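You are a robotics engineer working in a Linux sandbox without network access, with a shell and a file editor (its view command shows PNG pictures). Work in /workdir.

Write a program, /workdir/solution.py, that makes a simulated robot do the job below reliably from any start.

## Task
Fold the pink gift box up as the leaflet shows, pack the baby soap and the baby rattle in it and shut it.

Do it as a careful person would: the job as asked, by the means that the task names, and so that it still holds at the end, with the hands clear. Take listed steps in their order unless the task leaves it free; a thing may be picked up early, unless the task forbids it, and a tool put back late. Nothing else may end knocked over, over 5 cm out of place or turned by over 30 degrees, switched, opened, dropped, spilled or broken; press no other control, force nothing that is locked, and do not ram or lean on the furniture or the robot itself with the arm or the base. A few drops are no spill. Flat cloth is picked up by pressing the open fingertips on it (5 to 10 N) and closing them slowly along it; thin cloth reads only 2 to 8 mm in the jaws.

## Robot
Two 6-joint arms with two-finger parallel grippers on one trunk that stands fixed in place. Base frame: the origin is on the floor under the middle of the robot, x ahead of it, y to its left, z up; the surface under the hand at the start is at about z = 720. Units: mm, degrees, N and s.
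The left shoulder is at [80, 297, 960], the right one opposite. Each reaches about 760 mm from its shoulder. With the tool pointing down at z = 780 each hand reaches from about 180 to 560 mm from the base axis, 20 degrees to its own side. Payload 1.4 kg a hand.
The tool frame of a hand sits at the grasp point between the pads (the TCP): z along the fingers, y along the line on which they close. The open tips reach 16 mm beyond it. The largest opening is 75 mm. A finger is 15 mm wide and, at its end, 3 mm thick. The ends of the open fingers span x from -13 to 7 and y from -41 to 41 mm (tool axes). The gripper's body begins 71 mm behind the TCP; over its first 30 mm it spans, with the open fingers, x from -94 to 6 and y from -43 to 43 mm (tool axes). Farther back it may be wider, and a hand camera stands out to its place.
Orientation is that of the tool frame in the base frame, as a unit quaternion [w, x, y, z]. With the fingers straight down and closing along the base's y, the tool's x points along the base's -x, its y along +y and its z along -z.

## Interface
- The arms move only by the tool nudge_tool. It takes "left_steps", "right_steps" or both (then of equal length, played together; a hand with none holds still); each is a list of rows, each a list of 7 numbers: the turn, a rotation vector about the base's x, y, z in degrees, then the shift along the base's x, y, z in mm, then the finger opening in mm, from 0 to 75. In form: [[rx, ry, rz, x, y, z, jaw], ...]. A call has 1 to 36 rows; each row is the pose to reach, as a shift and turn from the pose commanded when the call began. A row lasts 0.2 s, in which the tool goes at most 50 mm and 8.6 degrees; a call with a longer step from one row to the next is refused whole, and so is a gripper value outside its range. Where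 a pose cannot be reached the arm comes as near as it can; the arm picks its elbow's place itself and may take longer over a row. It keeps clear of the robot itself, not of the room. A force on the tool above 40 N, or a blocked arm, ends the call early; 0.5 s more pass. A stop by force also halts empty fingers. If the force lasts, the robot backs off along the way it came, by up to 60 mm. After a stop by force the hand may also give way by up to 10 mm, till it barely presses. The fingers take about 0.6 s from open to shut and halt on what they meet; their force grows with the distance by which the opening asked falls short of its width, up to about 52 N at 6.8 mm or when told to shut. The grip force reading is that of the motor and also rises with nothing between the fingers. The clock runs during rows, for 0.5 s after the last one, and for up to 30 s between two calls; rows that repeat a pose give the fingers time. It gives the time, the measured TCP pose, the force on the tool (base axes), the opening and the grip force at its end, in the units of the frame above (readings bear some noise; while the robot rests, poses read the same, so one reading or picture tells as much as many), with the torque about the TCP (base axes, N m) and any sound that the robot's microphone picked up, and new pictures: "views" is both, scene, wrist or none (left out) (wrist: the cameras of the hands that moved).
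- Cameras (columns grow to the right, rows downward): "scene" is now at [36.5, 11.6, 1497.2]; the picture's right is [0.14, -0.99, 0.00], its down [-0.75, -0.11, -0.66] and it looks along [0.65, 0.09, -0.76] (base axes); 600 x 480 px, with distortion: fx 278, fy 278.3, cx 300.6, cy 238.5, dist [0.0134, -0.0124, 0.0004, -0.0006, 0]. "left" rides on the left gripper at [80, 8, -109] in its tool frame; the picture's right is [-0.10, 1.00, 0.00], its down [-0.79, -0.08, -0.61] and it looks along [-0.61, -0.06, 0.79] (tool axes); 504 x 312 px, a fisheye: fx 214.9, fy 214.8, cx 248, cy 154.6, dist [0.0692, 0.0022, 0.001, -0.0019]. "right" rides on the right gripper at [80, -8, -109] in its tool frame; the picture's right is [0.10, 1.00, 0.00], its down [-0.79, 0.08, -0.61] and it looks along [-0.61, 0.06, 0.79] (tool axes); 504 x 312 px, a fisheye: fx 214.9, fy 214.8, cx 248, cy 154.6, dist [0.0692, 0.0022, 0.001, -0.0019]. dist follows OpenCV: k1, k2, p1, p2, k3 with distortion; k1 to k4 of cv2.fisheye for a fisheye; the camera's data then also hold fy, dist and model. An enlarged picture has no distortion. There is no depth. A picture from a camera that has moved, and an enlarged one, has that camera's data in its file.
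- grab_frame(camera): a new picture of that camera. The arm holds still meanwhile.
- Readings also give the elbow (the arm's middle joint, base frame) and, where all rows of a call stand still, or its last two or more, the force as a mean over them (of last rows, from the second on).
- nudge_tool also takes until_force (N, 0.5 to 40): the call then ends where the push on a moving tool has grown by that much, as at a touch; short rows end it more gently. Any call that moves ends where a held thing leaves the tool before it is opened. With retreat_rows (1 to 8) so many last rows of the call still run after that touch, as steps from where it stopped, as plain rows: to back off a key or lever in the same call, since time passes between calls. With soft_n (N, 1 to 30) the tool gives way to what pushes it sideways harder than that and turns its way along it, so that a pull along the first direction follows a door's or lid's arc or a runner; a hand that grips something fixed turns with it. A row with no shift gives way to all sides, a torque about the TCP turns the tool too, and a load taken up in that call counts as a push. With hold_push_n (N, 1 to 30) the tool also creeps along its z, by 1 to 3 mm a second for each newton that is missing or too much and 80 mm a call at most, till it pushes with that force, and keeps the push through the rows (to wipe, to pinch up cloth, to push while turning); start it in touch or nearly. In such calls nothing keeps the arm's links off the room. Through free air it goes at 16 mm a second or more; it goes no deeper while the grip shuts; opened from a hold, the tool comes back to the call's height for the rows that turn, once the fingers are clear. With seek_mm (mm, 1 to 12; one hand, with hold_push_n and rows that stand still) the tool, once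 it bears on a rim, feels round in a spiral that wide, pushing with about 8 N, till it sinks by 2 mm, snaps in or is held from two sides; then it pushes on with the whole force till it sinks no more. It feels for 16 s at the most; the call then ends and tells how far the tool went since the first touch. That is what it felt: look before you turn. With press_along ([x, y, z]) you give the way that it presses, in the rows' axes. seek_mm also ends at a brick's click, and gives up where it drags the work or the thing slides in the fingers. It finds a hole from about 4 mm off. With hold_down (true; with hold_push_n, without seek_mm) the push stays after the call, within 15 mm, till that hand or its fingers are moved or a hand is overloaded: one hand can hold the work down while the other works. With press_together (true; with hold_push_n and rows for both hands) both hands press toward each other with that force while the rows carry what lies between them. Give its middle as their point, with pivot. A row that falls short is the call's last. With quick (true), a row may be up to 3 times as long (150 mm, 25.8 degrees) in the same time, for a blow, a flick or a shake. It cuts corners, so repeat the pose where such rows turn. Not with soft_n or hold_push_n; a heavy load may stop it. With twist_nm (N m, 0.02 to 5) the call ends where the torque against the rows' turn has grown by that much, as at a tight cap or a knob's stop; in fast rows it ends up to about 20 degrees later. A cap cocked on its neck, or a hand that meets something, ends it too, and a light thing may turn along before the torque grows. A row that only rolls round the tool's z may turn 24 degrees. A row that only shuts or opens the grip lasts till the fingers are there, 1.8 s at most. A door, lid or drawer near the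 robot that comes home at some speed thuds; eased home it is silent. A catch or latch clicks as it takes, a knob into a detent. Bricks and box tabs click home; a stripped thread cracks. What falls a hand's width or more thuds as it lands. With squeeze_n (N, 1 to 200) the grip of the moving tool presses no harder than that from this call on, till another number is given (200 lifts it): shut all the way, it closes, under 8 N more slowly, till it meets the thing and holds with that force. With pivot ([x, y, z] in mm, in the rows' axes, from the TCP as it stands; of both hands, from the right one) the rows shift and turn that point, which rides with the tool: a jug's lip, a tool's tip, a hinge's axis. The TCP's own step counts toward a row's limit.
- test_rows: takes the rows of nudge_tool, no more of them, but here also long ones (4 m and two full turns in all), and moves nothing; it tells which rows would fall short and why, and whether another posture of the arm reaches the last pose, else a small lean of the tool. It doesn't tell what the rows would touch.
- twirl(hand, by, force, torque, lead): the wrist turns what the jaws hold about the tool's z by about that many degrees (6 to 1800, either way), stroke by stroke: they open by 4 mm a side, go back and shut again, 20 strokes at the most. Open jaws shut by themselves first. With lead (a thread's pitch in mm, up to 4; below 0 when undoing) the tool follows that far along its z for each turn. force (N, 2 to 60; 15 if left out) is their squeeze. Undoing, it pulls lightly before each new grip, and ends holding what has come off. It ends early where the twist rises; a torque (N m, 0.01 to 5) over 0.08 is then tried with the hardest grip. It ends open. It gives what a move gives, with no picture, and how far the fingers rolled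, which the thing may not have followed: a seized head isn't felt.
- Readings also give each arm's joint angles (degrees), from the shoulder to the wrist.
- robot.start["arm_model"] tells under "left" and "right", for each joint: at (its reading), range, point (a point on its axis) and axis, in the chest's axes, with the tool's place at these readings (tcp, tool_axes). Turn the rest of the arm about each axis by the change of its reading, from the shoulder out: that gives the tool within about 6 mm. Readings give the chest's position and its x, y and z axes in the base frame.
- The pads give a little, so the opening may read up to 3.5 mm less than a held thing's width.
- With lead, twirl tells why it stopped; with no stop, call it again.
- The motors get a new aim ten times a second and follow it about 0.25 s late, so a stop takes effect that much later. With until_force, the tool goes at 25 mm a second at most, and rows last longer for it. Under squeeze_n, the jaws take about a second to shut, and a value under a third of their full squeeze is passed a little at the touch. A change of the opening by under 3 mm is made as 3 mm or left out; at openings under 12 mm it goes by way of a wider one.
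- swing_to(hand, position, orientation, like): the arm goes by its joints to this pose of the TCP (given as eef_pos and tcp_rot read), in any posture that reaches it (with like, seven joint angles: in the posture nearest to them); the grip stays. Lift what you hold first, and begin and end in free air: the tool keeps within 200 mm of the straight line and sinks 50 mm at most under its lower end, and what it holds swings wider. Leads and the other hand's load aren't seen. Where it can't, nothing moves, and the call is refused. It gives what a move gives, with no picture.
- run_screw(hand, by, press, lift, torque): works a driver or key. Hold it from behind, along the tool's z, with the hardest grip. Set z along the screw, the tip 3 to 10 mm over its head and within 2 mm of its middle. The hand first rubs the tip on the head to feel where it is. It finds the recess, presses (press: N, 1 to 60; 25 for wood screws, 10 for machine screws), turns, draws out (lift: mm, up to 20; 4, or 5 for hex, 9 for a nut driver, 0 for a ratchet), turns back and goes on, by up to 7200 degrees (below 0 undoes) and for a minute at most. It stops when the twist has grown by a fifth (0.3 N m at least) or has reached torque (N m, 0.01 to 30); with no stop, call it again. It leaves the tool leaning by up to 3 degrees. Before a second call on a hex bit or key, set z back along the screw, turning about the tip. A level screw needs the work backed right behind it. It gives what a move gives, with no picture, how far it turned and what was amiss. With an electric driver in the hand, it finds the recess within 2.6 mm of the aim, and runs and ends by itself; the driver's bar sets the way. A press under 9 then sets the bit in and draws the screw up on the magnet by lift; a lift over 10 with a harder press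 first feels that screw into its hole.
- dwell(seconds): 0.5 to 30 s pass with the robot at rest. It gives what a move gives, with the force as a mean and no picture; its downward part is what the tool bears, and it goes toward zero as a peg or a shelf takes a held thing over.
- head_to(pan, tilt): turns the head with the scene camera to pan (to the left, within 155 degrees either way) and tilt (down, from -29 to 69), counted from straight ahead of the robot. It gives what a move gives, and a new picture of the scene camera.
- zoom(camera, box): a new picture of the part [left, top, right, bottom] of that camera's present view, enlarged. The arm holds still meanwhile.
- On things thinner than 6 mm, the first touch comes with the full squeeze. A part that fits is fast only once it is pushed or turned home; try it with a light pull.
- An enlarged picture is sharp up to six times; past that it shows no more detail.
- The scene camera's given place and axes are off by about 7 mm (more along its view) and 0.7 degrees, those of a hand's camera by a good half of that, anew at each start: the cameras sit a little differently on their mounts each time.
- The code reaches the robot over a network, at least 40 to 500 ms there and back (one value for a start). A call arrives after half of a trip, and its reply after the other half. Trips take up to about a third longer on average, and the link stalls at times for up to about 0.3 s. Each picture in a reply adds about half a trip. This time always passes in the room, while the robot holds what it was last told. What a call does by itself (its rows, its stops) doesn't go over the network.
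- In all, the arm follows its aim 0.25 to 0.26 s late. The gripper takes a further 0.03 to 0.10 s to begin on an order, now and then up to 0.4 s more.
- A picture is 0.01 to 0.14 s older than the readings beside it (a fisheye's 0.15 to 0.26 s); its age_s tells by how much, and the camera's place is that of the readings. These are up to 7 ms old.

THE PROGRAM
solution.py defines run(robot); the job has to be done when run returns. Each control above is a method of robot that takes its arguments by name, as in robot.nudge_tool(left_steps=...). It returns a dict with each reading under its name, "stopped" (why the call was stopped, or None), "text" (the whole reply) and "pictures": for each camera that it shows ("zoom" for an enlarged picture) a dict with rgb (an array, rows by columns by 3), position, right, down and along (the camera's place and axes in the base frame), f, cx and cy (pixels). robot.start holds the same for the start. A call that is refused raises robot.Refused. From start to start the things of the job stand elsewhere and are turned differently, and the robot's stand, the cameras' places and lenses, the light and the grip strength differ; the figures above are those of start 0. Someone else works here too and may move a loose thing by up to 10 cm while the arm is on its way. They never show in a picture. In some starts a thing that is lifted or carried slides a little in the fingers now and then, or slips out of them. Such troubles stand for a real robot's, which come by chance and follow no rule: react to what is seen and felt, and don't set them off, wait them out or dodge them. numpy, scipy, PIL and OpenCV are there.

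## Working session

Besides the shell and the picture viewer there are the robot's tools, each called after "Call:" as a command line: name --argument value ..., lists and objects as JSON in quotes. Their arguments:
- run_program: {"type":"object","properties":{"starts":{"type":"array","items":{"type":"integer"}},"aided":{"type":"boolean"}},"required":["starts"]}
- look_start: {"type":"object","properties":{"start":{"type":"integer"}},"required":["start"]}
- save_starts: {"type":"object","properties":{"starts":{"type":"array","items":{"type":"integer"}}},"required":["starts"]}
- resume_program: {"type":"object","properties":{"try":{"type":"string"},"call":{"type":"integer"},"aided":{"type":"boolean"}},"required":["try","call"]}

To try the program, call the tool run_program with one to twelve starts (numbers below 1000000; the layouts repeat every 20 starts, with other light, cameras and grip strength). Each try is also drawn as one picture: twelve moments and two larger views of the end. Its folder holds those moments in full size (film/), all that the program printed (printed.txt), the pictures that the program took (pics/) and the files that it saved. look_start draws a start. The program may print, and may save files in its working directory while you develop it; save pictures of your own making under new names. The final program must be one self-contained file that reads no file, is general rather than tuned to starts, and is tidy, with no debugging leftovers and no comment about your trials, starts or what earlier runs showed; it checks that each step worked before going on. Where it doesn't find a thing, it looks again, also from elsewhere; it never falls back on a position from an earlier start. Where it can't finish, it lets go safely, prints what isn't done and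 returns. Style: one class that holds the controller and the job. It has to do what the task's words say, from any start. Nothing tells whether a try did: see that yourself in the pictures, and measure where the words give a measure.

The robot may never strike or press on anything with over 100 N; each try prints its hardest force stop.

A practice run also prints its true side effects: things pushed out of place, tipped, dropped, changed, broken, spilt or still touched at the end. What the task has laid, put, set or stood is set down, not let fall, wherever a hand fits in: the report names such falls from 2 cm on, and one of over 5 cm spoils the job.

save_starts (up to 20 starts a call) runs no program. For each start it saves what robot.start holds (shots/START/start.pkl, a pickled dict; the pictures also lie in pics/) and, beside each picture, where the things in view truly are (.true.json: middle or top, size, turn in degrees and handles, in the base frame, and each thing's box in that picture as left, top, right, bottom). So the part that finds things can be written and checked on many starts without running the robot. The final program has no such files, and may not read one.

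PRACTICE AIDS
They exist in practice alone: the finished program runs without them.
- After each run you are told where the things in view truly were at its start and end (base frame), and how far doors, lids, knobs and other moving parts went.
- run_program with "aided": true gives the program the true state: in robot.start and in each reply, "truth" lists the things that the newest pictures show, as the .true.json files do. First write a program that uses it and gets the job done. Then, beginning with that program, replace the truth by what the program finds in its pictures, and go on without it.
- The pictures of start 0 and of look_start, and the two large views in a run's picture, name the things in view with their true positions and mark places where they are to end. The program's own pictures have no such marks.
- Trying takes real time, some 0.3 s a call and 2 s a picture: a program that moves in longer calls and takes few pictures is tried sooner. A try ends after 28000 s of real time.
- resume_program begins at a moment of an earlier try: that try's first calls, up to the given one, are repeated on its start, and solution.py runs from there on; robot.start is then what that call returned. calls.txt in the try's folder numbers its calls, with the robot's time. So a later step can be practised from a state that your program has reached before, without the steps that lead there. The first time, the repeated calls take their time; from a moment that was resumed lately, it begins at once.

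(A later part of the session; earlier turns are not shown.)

```bash
cd /workdir && ls dev && wc -l dev/*.py
```

```text
aid.py
base.py
cal.pkl
ctl.py
ctl3.py
dry.py
e1.py
e10.py
e11.py
e12.py
e13.py
e2.py
e3.py
e4.py
e5.py
e6.py
e7.py
e8.py
e9.py
fit0.py
lag.py
model.py
mont.py
prim.py
prim2.py
prim3.py
prim4.py
prim5.py
st0.py
t1.py
t10.py
t2.py
t3.py
t4.py
t5.py
t6.py
t7.py
t8.py
t9.py
tips.py
    9 dev/aid.py
   89 dev/base.py
   80 dev/ctl.py
   93 dev/ctl3.py
   17 dev/dry.py
   18 dev/e1.py
    8 dev/e10.py
    8 dev/e11.py
   15 dev/e12.py
   14 dev/e13.py
   31 dev/e2.py
   28 dev/e3.py
   37 dev/e4.py
   16 dev/e5.py
   33 dev/e6.py
    5 dev/e7.py
   10 dev/e8.py
   12 dev/e9.py
   43 dev/fit0.py
   17 dev/lag.py
   66 dev/model.py
   21 dev/mont.py
   74 dev/prim.py
   47 dev/prim2.py
   27 dev/prim3.py
   33 dev/prim4.py
   73 dev/prim5.py
    1 dev/st0.py
   18 dev/t1.py
   14 dev/t10.py
   11 dev/t2.py
   18 dev/t3.py
   27 dev/t4.py
   21 dev/t5.py
   11 dev/t6.py
   13 dev/t7.py
   12 dev/t8.py
   13 dev/t9.py
   17 dev/tips.py
 1100 total
```

```bash
cd /workdir && cat dev/base.py dev/ctl3.py
```

```text
import numpy as np, cv2, time, pickle
from scipy.spatial.transform import Rotation as Rot
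np.set_printoptions(precision=1, suppress=True, linewidth=160)
def rv(v): return Rot.from_rotvec(np.radians(v)).as_matrix()
def tov(R): return np.degrees(Rot.from_matrix(R).as_rotvec())
def Rz(a): return rv([0,0,a])
def Rx(a): return rv([a,0,0])
def Ry(a): return rv([0,a,0])
def quat(q): return Rot.from_quat([q[1],q[2],q[3],q[0]]).as_matrix()
DOWN=np.diag([-1.,1.,-1.])
class Arm:
    def __init__(s,m,chest=(0,0,960)):
        k=[0,1,3,4,5,6]
        s.at=np.array(m['at'])[k]; s.rng=np.array(m['range'])[k]
        s.pt=np.array(m['point'])[k]+chest; s.ax=np.array(m['axis'])[k]; s.ax/=np.linalg.norm(s.ax,axis=1)[:,None]
        s.tcp=np.array(m['tcp'])+chest
        U,_,V=np.linalg.svd(np.array(m['tool_axes']).T); s.R0=U@V
    def fk(s,q,full=False):
        R=np.eye(3); t=np.zeros(3); P=[];A=[]
        for i in range(6):
            P.append(R@s.pt[i]+t);A.append(R@s.ax[i])
            Ri=cv2.Rodrigues(s.ax[i]*np.radians(q[i]-s.at[i]))[0]
            t=R@(s.pt[i]-Ri@s.pt[i])+t; R=R@Ri
        p=R@s.tcp+t
        if full: return p,R@s.R0,np.array(P),np.array(A)
        return p,R@s.R0
    def ik(s,p,R,q=None,n=60):
        q=np.array(s.at if q is None else q,float)
        for _ in range(n):
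            pp,RR,P,A=s.fk(q,True)
            e=np.r_[p-pp,200*cv2.Rodrigues(R@RR.T)[0].ravel()]
            if np.linalg.norm(e)<0.05: break
            J=np.r_[np.cross(A,pp-P).T,200*A.T]
            d=np.degrees(np.linalg.solve(J.T@J+50*np.eye(6),J.T@e))
            q=np.clip(q+d*min(1,25/max(abs(d).max(),1e-9)),s.rng[:,0],s.rng[:,1])
        return q,np.linalg.norm(e)
def project(c,P):
    d=np.asarray(P,float)-c['position']
    x,y,z=d@c['right'],d@c['down'],d@c['along']
    return proj_cam(c,np.stack([x,y,z],-1))
def proj_cam(c,X):
    x,y,z=X[...,0],X[...,1],X[...,2]
    if c.get('model')=='fisheye':
        r=np.hypot(x,y)+1e-9; t=np.arctan2(r,z); k=c['dist']; t2=t*t
        s=t*(1+t2*(k[0]+t2*(k[1]+t2*(k[2]+t2*k[3]))))/r; u,v=x*s,y*s
    else:
        u,v=x/z,y/z
        if 'dist' in c:
            k=c['dist']; r2=u*u+v*v; g=1+r2*(k[0]+r2*(k[1]+r2*k[4]))
            u,v=u*g+2*k[2]*u*v+k[3]*(r2+2*u*u),v*g+k[2]*(r2+2*v*v)+2*k[3]*u*v
    return np.stack([c['cx']+c['f']*u,c['cy']+c.get('fy',c['f'])*v],-1)
class Ctl:
    def __init__(s,robot):
        s.robot=robot; s.r=robot.start
        s.cmd={h:s.pose(h) for h in ('left','right')}
        s.jaw={h:75. for h in s.cmd}
        s.pics=[]
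    def pose(s,h): return np.array(s.r[h+'_eef_pos'],float),quat(s.r[h+'_tcp_rot'])
    def show(s,tag,h):
        p,R=s.pose(h); c=s.cmd[h]
        print(tag,h,'t',s.r['time_s'],'p',p,'dp',p-c[0],'dR',tov(R@c[1].T),'F',s.r[h+'_ft_force'],'jaw',s.r[h+'_opening'],'q',s.r[h+'_joint angles'],s.r['stopped'] or '')
    def play(s,paths,**kw):
        n=max(len(v) for v in paths.values())
        for k in range(0,n,36):
            a={}
            for h,v in paths.items():
                v=v+[v[-1]]*(n-len(v)); p0,R0=s.cmd[h]
                a[h+'_steps']=[[*map(float,tov(R@R0.T)),*map(float,p-p0),float(j)] for p,R,j in v[k:k+36]]
                p,R,j=v[k:k+36][-1]; s.cmd[h]=(p,R); s.jaw[h]=j
            s.r=s.robot.nudge_tool(**a,**kw)
            if s.r['stopped']:
                print('STOP',s.r['stopped']); break
        return s.r
    def line(s,h,way,v=30,w=7):
        p0,R0=s.cmd[h]; j0=s.jaw[h]; out=[]
        for p,R,j in way:
            p=p0 if p is None else np.array(p,float); R=R0 if R is None else R; j=j0 if j is None else j
            d=tov(R@R0.T); n=int(max(1,np.ceil(np.linalg.norm(p-p0)/v),np.ceil(np.linalg.norm(d)/w)))
            out+=[(p0+(p-p0)*i/n,rv(d*i/n)@R0,j) for i in range(1,n+1)]
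            p0,R0,j0=p,R,j
        return out
    def go(s,h,p=None,R=None,j=None,v=30,w=7,**kw): return s.play({h:s.line(h,[(p,R,j)],v,w)},**kw)
    def keep(s,r,tag=''):
        for k,c in r['pictures'].items():
            s.pics.append(dict(c,cam=k,tag=tag,state={a:b for a,b in s.r.items() if a not in('pictures','text','arm_model')},truth=r.get('truth'),cmd=dict(s.cmd)))
        return r
    def grab(s,cam,tag=''): return s.keep(s.robot.grab_frame(camera=cam),tag)
    def zoom(s,cam,box,tag=''): return s.keep(s.robot.zoom(camera=cam,box=[int(b) for b in box]),tag or cam)
    def dump(s): pickle.dump(s.pics,open('pics.pkl','wb'))
import copy
STIFF=np.array([76,76,76,9.2,9.2,9.2]); FLEX=np.array([.04,.04,.04,.53,.53,.53])
LEAD=np.array([9,9,9,23.5,23.5,23.5])
BAND=np.array([.4,1.45,1.1,1.,.9,.55])
UP=np.array([0,0,1.]); TIP=np.array([0,0,16.]); Z3=np.zeros(3)
def sind(a): return np.sin(np.radians(a))
def cosd(a): return np.cos(np.radians(a))
def unit(v): v=np.asarray(v,float); return v/np.linalg.norm(v)
class Way:
    def __init__(s,p,R,j,F=Z3,at=TIP): s.p=np.array(p,float); s.R=R; s.j=j; s.F=np.array(F,float); s.at=np.array(at,float)
    def but(s,dp=Z3,**k):
        w=copy.copy(s); w.p=s.p+dp
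        for a,b in k.items(): setattr(w,a,b if a=='j' else np.array(b,float))
        return w
class Hand:
    def __init__(s,name,start):
        s.name=name; s.arm=Arm(start['arm_model'][name]); s.qc=s.arm.at.copy(); s.q=s.qc.copy()
        s.aim=(s.qc,75.); s.lost=False; s.off=np.zeros(6); s.ff=np.zeros(6); s.way=Way(*s.true(s.q),75.)
    def sag(s,q):
        p,R,P,A=s.arm.fk(q,True)
        return (np.cross(p-R@[44,0,90]-P,[0,0,-1])*A).sum(1)*[0,.5/400,0,.8/100,0,0]
    def true(s,q): return s.arm.fk(q+s.off+s.sag(q))
    def solve(s,p,R,q):
        d=s.off+s.sag(q); qt,e=s.arm.ik(p,R,q+d)
        if e>1: raise RuntimeError(f'unreachable {s.name} {p} {qt} {e}')
        return qt-s.off-s.sag(qt-d)
class Ctl3:
    def __init__(s,robot):
        s.robot=robot; s.r=robot.start; s.pics=[]; s.log=[]
        s.H={h:Hand(h,robot.start if 'arm_model' in robot.start else START) for h in('left','right')}
    def read(s,h): return np.array(s.r[h+'_joint angles'])[[0,1,3,4,5,6]]
    def pose(s,h):
        H=s.H[h]; q=s.read(h); d=H.qc-q; t=np.radians(d-np.clip(d,-BAND/2,BAND/2))*STIFF
        return H.true(q-FLEX*t)
    def line(s,h,ways,v=25,w=6):
        H=s.H[h]; q=H.q; a=H.way; out=[]
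        for b in ways:
            d=tov(b.R@a.R.T); n=int(max(1,np.ceil(np.linalg.norm(b.p-a.p)/v),np.ceil(np.linalg.norm(d)/w),np.ceil(np.linalg.norm(b.F-a.F)/4),np.ceil(abs(b.j-a.j)/20)))
            for k in np.arange(1,n+1)/n:
                c=Way(a.p+(b.p-a.p)*k,rv(d*k)@a.R,a.j+(b.j-a.j)*k,a.F+(b.F-a.F)*k,a.at+(b.at-a.at)*k); q=H.solve(c.p,c.R,q); out.append((q,c))
            a=b
        return out
    def joints(s,h,b):
        H=s.H[h]; q=H.solve(b.p,b.R,H.q); n=int(np.ceil(max(1,abs(q-H.q).max()/5)))
        return [(H.q+(q-H.q)*i/n,b) for i in range(1,n+1)]
    def play(s,paths,**kw):
        C={}
        for h,v in paths.items():
            H=s.H[h]; C[h]=[]
            for q,c in v:
                p,R,P,A=H.arm.fk(q,True); dq=np.degrees(np.cross(A,p+R@c.at-P)@c.F/1000/STIFF); dq/=max(1,abs(dq/LEAD).max())
                H.ff=np.clip(H.ff+(q-H.q)*12,-BAND,BAND); H.q=q; H.way=c; C[h].append((q+H.ff+dq,c.j))
        n=max(map(len,C.values())); todo=[{h:C[h][min(k,len(C[h])-1)] for h in C} for k in range(n)]
        for h in C: s.H[h].aim=C[h][-1]
        stops=0
        while todo:
            hs=list(todo[0]); seq=[]; last={h:s.H[h].qc for h in hs}
            for cur in todo:
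                m=1
                for h in hs:
                    (a,A),(b,B)=s.H[h].arm.fk(last[h]),s.H[h].arm.fk(cur[h][0])
                    m=max(m,int(np.ceil(max(np.linalg.norm(a-b)/45,np.linalg.norm(tov(A@B.T))/7.8))))
                seq+=[{h:(last[h]+(cur[h][0]-last[h])*i/m,cur[h][1]) for h in hs} for i in range(1,m+1)]
                last={h:cur[h][0] for h in hs}
            a={}; todo=seq[36:]
            for h in hs:
                H=s.H[h]; p0,R0=H.arm.fk(H.qc); a[h+'_steps']=[]
                for row in seq[:36]:
                    H.qc,j=row[h]; p,R=H.arm.fk(H.qc)
                    a[h+'_steps'].append([*map(float,tov(R@R0.T)),*map(float,p-p0),float(np.clip(j,0,75))])
            s.r=s.robot.nudge_tool(**a,**kw)
            s.log.append((copy.deepcopy({h:(H.q,H.qc) for h,H in s.H.items()}),{a:b for a,b in s.r.items() if a not in('pictures',)}))
            odd=[l for l in s.r['text'].split('\n') if not l.startswith(('time_s','left_','right_','chest','head','left joints','right joints'))]
            if odd: print('NOTE',odd)
            if s.r['stopped'] and ('held thing' in s.r['stopped'] or 'blocked' in s.r['stopped']) and stops<3:
                stops+=1
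                k=int(s.r['stopped'].split('row ')[1].split()[0]); todo=[{h:H.aim for h,H in s.H.items()}|row for row in seq[k-1:]]
                for h,H in s.H.items(): H.qc=s.read(h); H.lost=True
            elif 'out of reach' in s.r['text'] or s.r['stopped']: raise RuntimeError('short')
        return s.r
    def go(s,h,ways,v=6,w=4,**kw): return s.play({h:s.line(h,ways,v,w)},**kw)
    def fly(s,h,b):
        H=s.H[h]
        if H.lost:
            p,R=H.arm.fk(H.qc); x=Rot.from_matrix(R).as_quat(); s.robot.swing_to(hand=h,position=p.tolist(),orientation=[x[3],*x[:3]]); H.lost=False
        return s.play({h:s.joints(h,b)})
    def keep(s,r,tag=''):
        for k,c in r['pictures'].items():
            s.pics.append(dict(c,cam=k,tag=tag,state={a:b for a,b in s.r.items() if a not in('pictures','text','arm_model')},truth=r.get('truth')))
        return r
    def grab(s,cam,tag=''): return s.keep(s.robot.grab_frame(camera=cam),tag)
    def zoom(s,cam,box,tag=''): return s.keep(s.robot.zoom(camera=cam,box=[int(b) for b in box]),tag or cam)
    def dump(s): pickle.dump(s.log,open('log.pkl','wb')); pickle.dump(s.pics,open('pics.pkl','wb'))
```

```bash
cd /workdir && cat dev/aid.py dev/prim.py dev/prim2.py dev/prim3.py
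```

```text
TN={'inner wall':'inner','wall top':'top','front wall':'front','right front ear':'earFR','left front ear':'earFL','right side':'sideR','left side':'sideL','back wall':'back','right back ear':'earBR','left back ear':'earBL','lid':'lid','right lid wing':'wingR','left lid wing':'wingL','lid flap':'flap'}
def truth(r):
    a={};b=None
    for t in r.get('truth') or []:
        if t['name']=='pink gift box': b=(t['centre'],t['yaw'],t['tilt'])
        elif t['name'][14:] in TN: a[TN[t['name'][14:]]]=t['now']
    return b,a
def tr(r,tag=''):
    b,a=truth(r); print('   TRUE',tag,r.get('time_s'),b,{k:v for k,v in a.items() if abs(v)>.5})
OFF={'left':np.array([-0.07,-1.38,1.19,-1.22,0.04,0.15]),'right':np.array([1.23,-1.0,1.2,-2.15,2.56,0])}
class Job(Ctl3):
    def __init__(s,robot):
        super().__init__(robot); s.ang={}
        for h,H in s.H.items(): H.off=OFF[h]; H.way=Way(*H.true(H.q),75.)
        s.see()
    def sync(s):
        for h,H in s.H.items():
            w=s.park(h); H.q=H.solve(w.p,w.R,H.arm.at); H.qc=H.q.copy(); H.aim=(H.qc,75.); H.way=w; p,R=H.arm.fk(H.q); x=Rot.from_matrix(R).as_quat()
            s.r=s.robot.swing_to(hand=h,position=p.tolist(),orientation=[x[3],*x[:3]])
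        s.r=s.robot.grab_frame(camera='scene')|{k:v for k,v in s.r.items() if k not in('truth','pictures')}; s.see()
    def see(s):
        b,a=truth(s.r)
        if b: s.Rb,s.tb=Rz(b[1]),np.array([b[0][0],b[0][1],720.]); s.box=b
        s.ang.update(a)
    def W(s,*p): return s.Rb@np.array(p if len(p)==3 else p[0],float)+s.tb
    def st(s,tag,h=None):
        old=dict(s.ang); s.see(); o=''
        if h:
            p,R=s.pose(h); j=s.r[h+'_opening']; o=f"{(p+R@[0,j/2+.6,16]-s.tb)@s.Rb} {(p+R@[0,-j/2-.6,16]-s.tb)@s.Rb} j {j} {s.r[h+'_finger_force']} F {np.round(s.r[h+'_ft_force']).astype(int)}"
        print(tag,len(s.log),o,np.array(s.box[0][:2],int),int(s.box[1]),s.box[2] or '',' '.join(f'{k}={v}' for k,v in s.ang.items() if abs(v-old.get(k,0))>.25))
    def park(s,h): return Way([300,380 if h=='left' else -380,930],DOWN,75)
    def span(s,A,B,f,j=None,N=0,M=0,pitch=0):
        """tips at A (anchor) and B, box frame; N presses at A, M at B"""
        A,B=s.W(A),s.W(B); w=np.linalg.norm(A-B); y=f*(A-B)/w; z=unit(-UP+y*y[2]); R=np.array([np.cross(y,z),y,z]).T@Ry(-pitch)
        return Way((A+B)/2-R@TIP,R,w-1.2 if j is None else j,-UP*(N+M),[0,f*w/2*(N-M)/max(N+M,1e-6),16])
    def drag(s,h,at,goal,yaw,R,N=15):
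        P=s.W(*at,19); R=s.Rb@R; R0=s.Rb; w=Way(P,R,75)
        s.fly(h,w.but(UP*55)); s.go(h,[w.but(UP*10)],v=15); s.go(h,[w,w.but(F=-UP*N)],v=3)
        Rg=Rz(yaw); Pg=Rg@[*at,19]+[*goal,720]; d=unit(Pg-P); e=Way(Pg+d*5,Rg@R0.T@R,75,d*8-UP*N)
        s.go(h,[w.but(F=e.F),e,e,e.but(F=Z3)],w=3); s.go(h,[e.but(UP*60,F=Z3)],v=15); s.st('dragged')
    def fold(s,h,c,u,L,f,names,end=165,N=22,amax=52):
        c=np.array([*c,0.]); U=np.array([*u,0.]); P=lambda a,z:c+U*a+UP*z
        def row(a,phi,w,dz=0,**k):
            A=P(-a,3+3*max(0,sind(phi))+dz); return s.span(A,A+w*(U*cosd(phi)+UP*sind(phi)),f,**k)
        face=lambda a,phi,t:a*cosd(phi)+L*cosd(t-phi)+1.5*sind(t-phi)-1.5*sind(phi)
        s.fly(h,row(20,-2.2,76.2,75))
        for stage in range(6):
            t0=sum(s.ang[n] for n in names); e=face(0,0,t0); a=min(amax,76.2-e-4); w=a+e
            s.go(h,[row(a,-2.2,76.2,10)],v=20); s.go(h,[row(a,-2.2,76.2),row(a,-2.2,76.2,N=N-5,M=5)],v=3)
            if a>42:
                top=35; rows=[]
                for k in np.linspace(0,1,9):
                    t=t0+(90+top-t0)*k; rows.append(row(a,top*k,face(a,top*k,t),N=N-4,M=4*k))
                r=a*sind(top)+1; s.go(h,rows,squeeze_n=30); s.st('flat',h); back=[]
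                for t in np.linspace(90+top,end,7)[1:]:
                    B=np.array([r*cosd(t)+1.5*sind(t)+a,r*sind(t)-1.5*cosd(t)-2.5]); phi=np.degrees(np.arctan2(B[1],B[0]))
                    back.append(row(a,phi,np.linalg.norm(B),N=15,M=-cosd(t)*(.4*t+9)*.006/r*1000))
                s.go(h,back+[back[-1]]*2); s.st(('over',end),h); s.grab(h)
                s.go(h,back[::-1]+rows[::-1][:6]+[row(a,12,76.2,N=8),row(a,12,76.2)]); s.go(h,[row(a,12,76.2,20),row(a,0,76.2,80)],v=15); s.st('rest',h)
                return
            top=20 if t0<4 else 35
            s.go(h,[row(a,-2.2,w,j=w-4,N=N-5,M=5)]*2+[row(a,-2.2,w,j=w-12,N=N-5,M=5)]*2,squeeze_n=9 if t0<4 else 6); s.st('sq',h)
            j=s.r[h+'_opening']; a=j+1.2-e; phi=-2.2; hh=L*sind(t0+2)
            while True:
                j0=j; phi=min(top,phi+(22.2 if t0<4 else 12.4))
                d=np.degrees(np.arcsin(min(1,(hh+a*sind(phi))/L))); w=min(j+1.2,face(a,phi,phi+d))
                s.go(h,[row(a,phi,w-(3 if d>40 else 0),j=w-12,N=N)]); s.st(('  phi',round(phi)),h); j=s.r[h+'_opening']
                if phi>=top and (d<38 or j>j0-2 or j<a*cosd(phi)+3): break
            s.go(h,[row(a,phi,j+1.2,j=w-12,N=10),row(a,phi,76.2,N=6),row(a,phi,76.2,N=6),row(a,phi,76.2),row(a,phi,76.2,8)],w=6); s.st('open',h)
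    def ear(s,h,sx,sy,f,end=140,r=33,N=18):
        c=np.array([86.5*sx,63.4*sy,0]); P=lambda x,y,z:c+[x*sx,y*sy,z]
        def row(t,dz=0,clear=0,**k):
            n=np.array([cosd(t),sind(t)]); d=np.array([-sind(t),cosd(t)]); B=d*r+n*(1.5+clear)+[0,5.4]
            return s.span(P(-61,14,6.5+dz),P(*B,14+dz),f,pitch=30,**k)
        s.fly(h,row(0,75,8)); s.go(h,[row(0,10,8)],v=15); s.go(h,[row(0,0,8),row(0,0,8,N=N)],v=3); s.st('land',h)
        for ts in ((0,15,30,45),(60,75,90),(105,120,130,end)):
            s.go(h,[row(t,N=N) for t in ts],squeeze_n=20); s.st(ts[-1],h)
        s.grab(h)
        s.go(h,[row(t,N=N) for t in (120,100,80,60,45)]+[row(45),row(45,10)]); s.go(h,[row(45,80)],v=15); s.st('rest',h)
def run(robot):
    s=Job(robot)
    try: job(s,robot)
    finally: s.dump()
class Job2(Job):
    def fold(s,h,c,u,L,f,names,end=133,N=27,amax=54,hold=0,top=35):
        c=np.array([*c,0.]); U=np.array([*u,0.]); P=lambda a,z:c+U*a+UP*z
        def row(a,phi,w,dz=0,dj=0,**k):
            A=P(-a,3+3*max(0,sind(phi))+dz); return s.span(A,A+w*(U*cosd(phi)+UP*sind(phi)),f,j=w-1.2+dj,**k)
        face=lambda a,phi,t:a*cosd(phi)+L*cosd(t-phi)+1.5*sind(t-phi)-1.5*sind(phi)
        s.fly(h,row(20,-2.2,76.2,75))
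        for stage in range(7):
            t0=sum(s.ang[n] for n in names); e=face(0,0,t0); a=min(amax,76.2-e-4); w=a+e
            s.go(h,[row(a,-2.2,76.2,10)],v=20); s.go(h,[row(a,-2.2,76.2),row(a,-2.2,76.2,N=N-6,M=6)],v=3)
            if t0>32:
                rows=[]; t1=min(end,90+top)
                for k in np.linspace(0,1,9):
                    t=t0+(t1-t0)*k; ph=top*max(0,(k-.25)/.75); rows.append(row(a,ph,face(a,ph,t),N=N-5,M=4*k))
                r=a*sind(top)+1; s.go(h,rows,squeeze_n=25); s.st('flat',h); back=[]
                for t in np.linspace(90+top,end,2+int((end-125)/7))[1:]:
                    B=np.array([r*cosd(t)+1.5*sind(t)+a,r*sind(t)-1.5*cosd(t)-2.5]); phi=np.degrees(np.arctan2(B[1],B[0]))
                    back.append(row(a,phi,np.linalg.norm(B),N=16,M=min(15,-cosd(t)*(.4*t+9)*.006/r*1000)))
                s.go(h,back+[back[-1]]*2); s.st(('over',end),h)
                if hold: s.r=s.robot.dwell(seconds=hold); s.st('held',h)
                s.go(h,back[::-1]+rows[::-1][:7]+[row(a,0,76.2,N=N-8),row(a,0,76.2)]); s.go(h,[row(a,0,76.2,20),row(a,0,76.2,80)],v=15); s.st('rest',h)
                return
            up=28 if t0<4 else top
            s.go(h,[row(a,-2.2,w,dj=-4,N=N-6,M=6)]*2+[row(a,-2.2,w,dj=-9,N=N-6,M=6)]*2,squeeze_n=13 if t0<6 else 10); s.st('sq',h)
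            a=s.r[h+'_opening']+1.2-e; hh=L*sind(t0+2); rows=[]
            for phi in np.linspace(-2.2,up,9)[1:]:
                d=min(45,np.degrees(np.arcsin(min(1,(hh+a*sind(phi))/L)))); rows.append(row(a,phi,face(a,phi,phi+d),dj=-8,N=N))
            s.go(h,rows); s.st(('  phi',up),h); j=s.r[h+'_opening']
            s.go(h,[row(a,up,j+1.2,dj=-8,N=N),row(a,up,j+1.2,N=N-5),row(a,up-8,76.2,N=N-8),row(a,8,76.2,N=N-10),row(a,8,76.2),row(a,8,76.2,8)],w=5); s.st('open',h)
    def hold(s,h,at,R,N=16,j=75):
        R=s.Rb@R; w=Way(s.W(*at,3)-R@TIP,R,j)
        s.fly(h,w.but(UP*75)); s.go(h,[w.but(UP*10)],v=15); s.go(h,[w,w.but(F=-UP*N)],v=3)
    def unhold(s,h):
        w=s.H[h].way; s.go(h,[w.but(F=Z3),w.but(UP*80,F=Z3)],v=15)
    def fork(s,h,sx,sy,f,end=163):
        name='ear'+('F' if sy<0 else 'B')+('R' if sx>0 else 'L'); sg=s.ang['sideR' if sx>0 else 'sideL']
        r=36 if f<0 else 45; least=32*(sx>0)
        def row(t,j,dz=0):
            e=np.array([-sx*sind(t),sy*cosd(t),0]); th=max(t,least); x=f*np.array([-sx*sind(th),sy*cosd(th),0])
            p=np.array([sx*(86.5+42*cosd(sg)),63.4*sy,34+dz+r*sind(t)*cosd(sg)])+e*r
            R=s.Rb@np.array([x,np.cross(-UP,x),-UP]).T
            return Way(s.W(p)-R@TIP,R,j)
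        t0=s.ang[name]
        s.fly(h,row(t0,44,55)); s.go(h,[row(t0,44)],v=12); t0=max(t0,least); s.go(h,[row(t0,6),row(t0,6)]); s.st('in',h)
        s.go(h,[row(t,6) for t in np.linspace(t0,end,10)]+[row(end,6)]*8,w=7.5); s.st('max',h)
        back=.6*(end-15)-2
        s.go(h,[row(t,6) for t in np.linspace(end,back,6)]+[row(back,26),row(back,26,55)],v=12,w=7.5); s.st('rest',h)
def frame(y,z): y=unit(y); z=unit(z); return np.array([np.cross(y,z),y,z]).T
class Job3(Job2):
    def snap(s,tag=''): s.zoom('scene',[200,200,380,344],tag)
    def yz(s,O,lam,w,x=0,F=(0,0),dj=0,at=1,m=1):
        """outer tip at O=(y,z), closing line rising inward by lam; m=-1 mirrors y"""
        c=np.array([0,m*cosd(lam),sind(lam)]); R=s.Rb@frame(-m*c,[0,m*sind(lam),-cosd(lam)])
        return Way(s.W(np.array([x,m*O[0],O[1]])+c*w/2)-R@TIP,R,w-1.2+dj,s.Rb@[0,m*F[0],F[1]],[0,m*w/2*at,16])
    def lift_front(s,h):
        ps=s.ang['top']+s.ang['inner']; G=np.array([-126.6-30*cosd(ps)+66.7,30*sind(ps)])
        def row(a,w,dz=0,F=(0,0)):
            lam=90-ps-a*.72; g=np.array([G[0]*cosd(a)+G[1]*sind(a)-66.7,-G[0]*sind(a)+G[1]*cosd(a)+1.5])+dz*np.array([-sind(lam),cosd(lam)])
            return s.yz(g-w/2*np.array([cosd(lam),sind(lam)]),lam,w,F=F,at=0)
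        s.fly(h,row(0,35,60)); s.go(h,[row(0,35),row(0,2.4),row(0,2.4),row(0,2.4)],v=12); s.st('gripped',h)
        s.go(h,[row(a,2.4,F=(3*sind(a+25),3*cosd(a+25))) for a in (10,20,28,33,33,33,33,33)]); s.st('lifted',h); s.snap()
        s.go(h,[row(a,2.4) for a in (22,12)]+[row(12,35),row(12,35,40)]); s.st('rest',h)
    def roll_over(s,h,x=45,p=24):
        one=lambda O,F=(0,0):s.yz(O,45,76.2,x=x,F=F)
        s.fly(h,one((-165,70))); s.go(h,[one((-150,8))],v=15); s.go(h,[one((-135,6)),one((-112,7),(1.5,1)),one((-100,16),(3,2)),one((-92,27),(4,3)),one((-80,36),(6,2)),one((-69,40),(7,0))]); s.st('up',h)
        def two(I,zo,F,k,dj=0):
            d=np.array(I)-(-68.2,zo); return s.yz((-68.2,zo),np.degrees(np.arctan2(d[1],d[0])),np.linalg.norm(d),F=F,dj=dj,x=x,p=p*k)
        s.go(h,[two((-26,72),36,(6.5,0),.1),two((-25,58),36,(4,-3),.3),two((-27,45),34,(3,-5),.6),two((-35,30),28,(3,-6),.9)],squeeze_n=25); s.st('135',h)
        s.go(h,[two((-47,22),22,(3,-6),1),two((-54,20),20,(3,-5),1),two((-58,20),20,(3,-5),1,-3)]); s.st('180',h); s.snap()
        for z,F in((14,10),(11,18),(10,26),(9,33)):
            w=two((-58,z),z,(3,-F),1,-4).but(at=[-90,0,-71]); s.go(h,[w,w],squeeze_n=12); s.st(('down',F),h)
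        s.snap()
        s.go(h,[two((-50,16),16,(0,0),1)]*2); s.st('open',h)
        s.go(h,[two((-50,16),16,(0,0),1).but(UP*80)],v=15); s.st('away',h)
```

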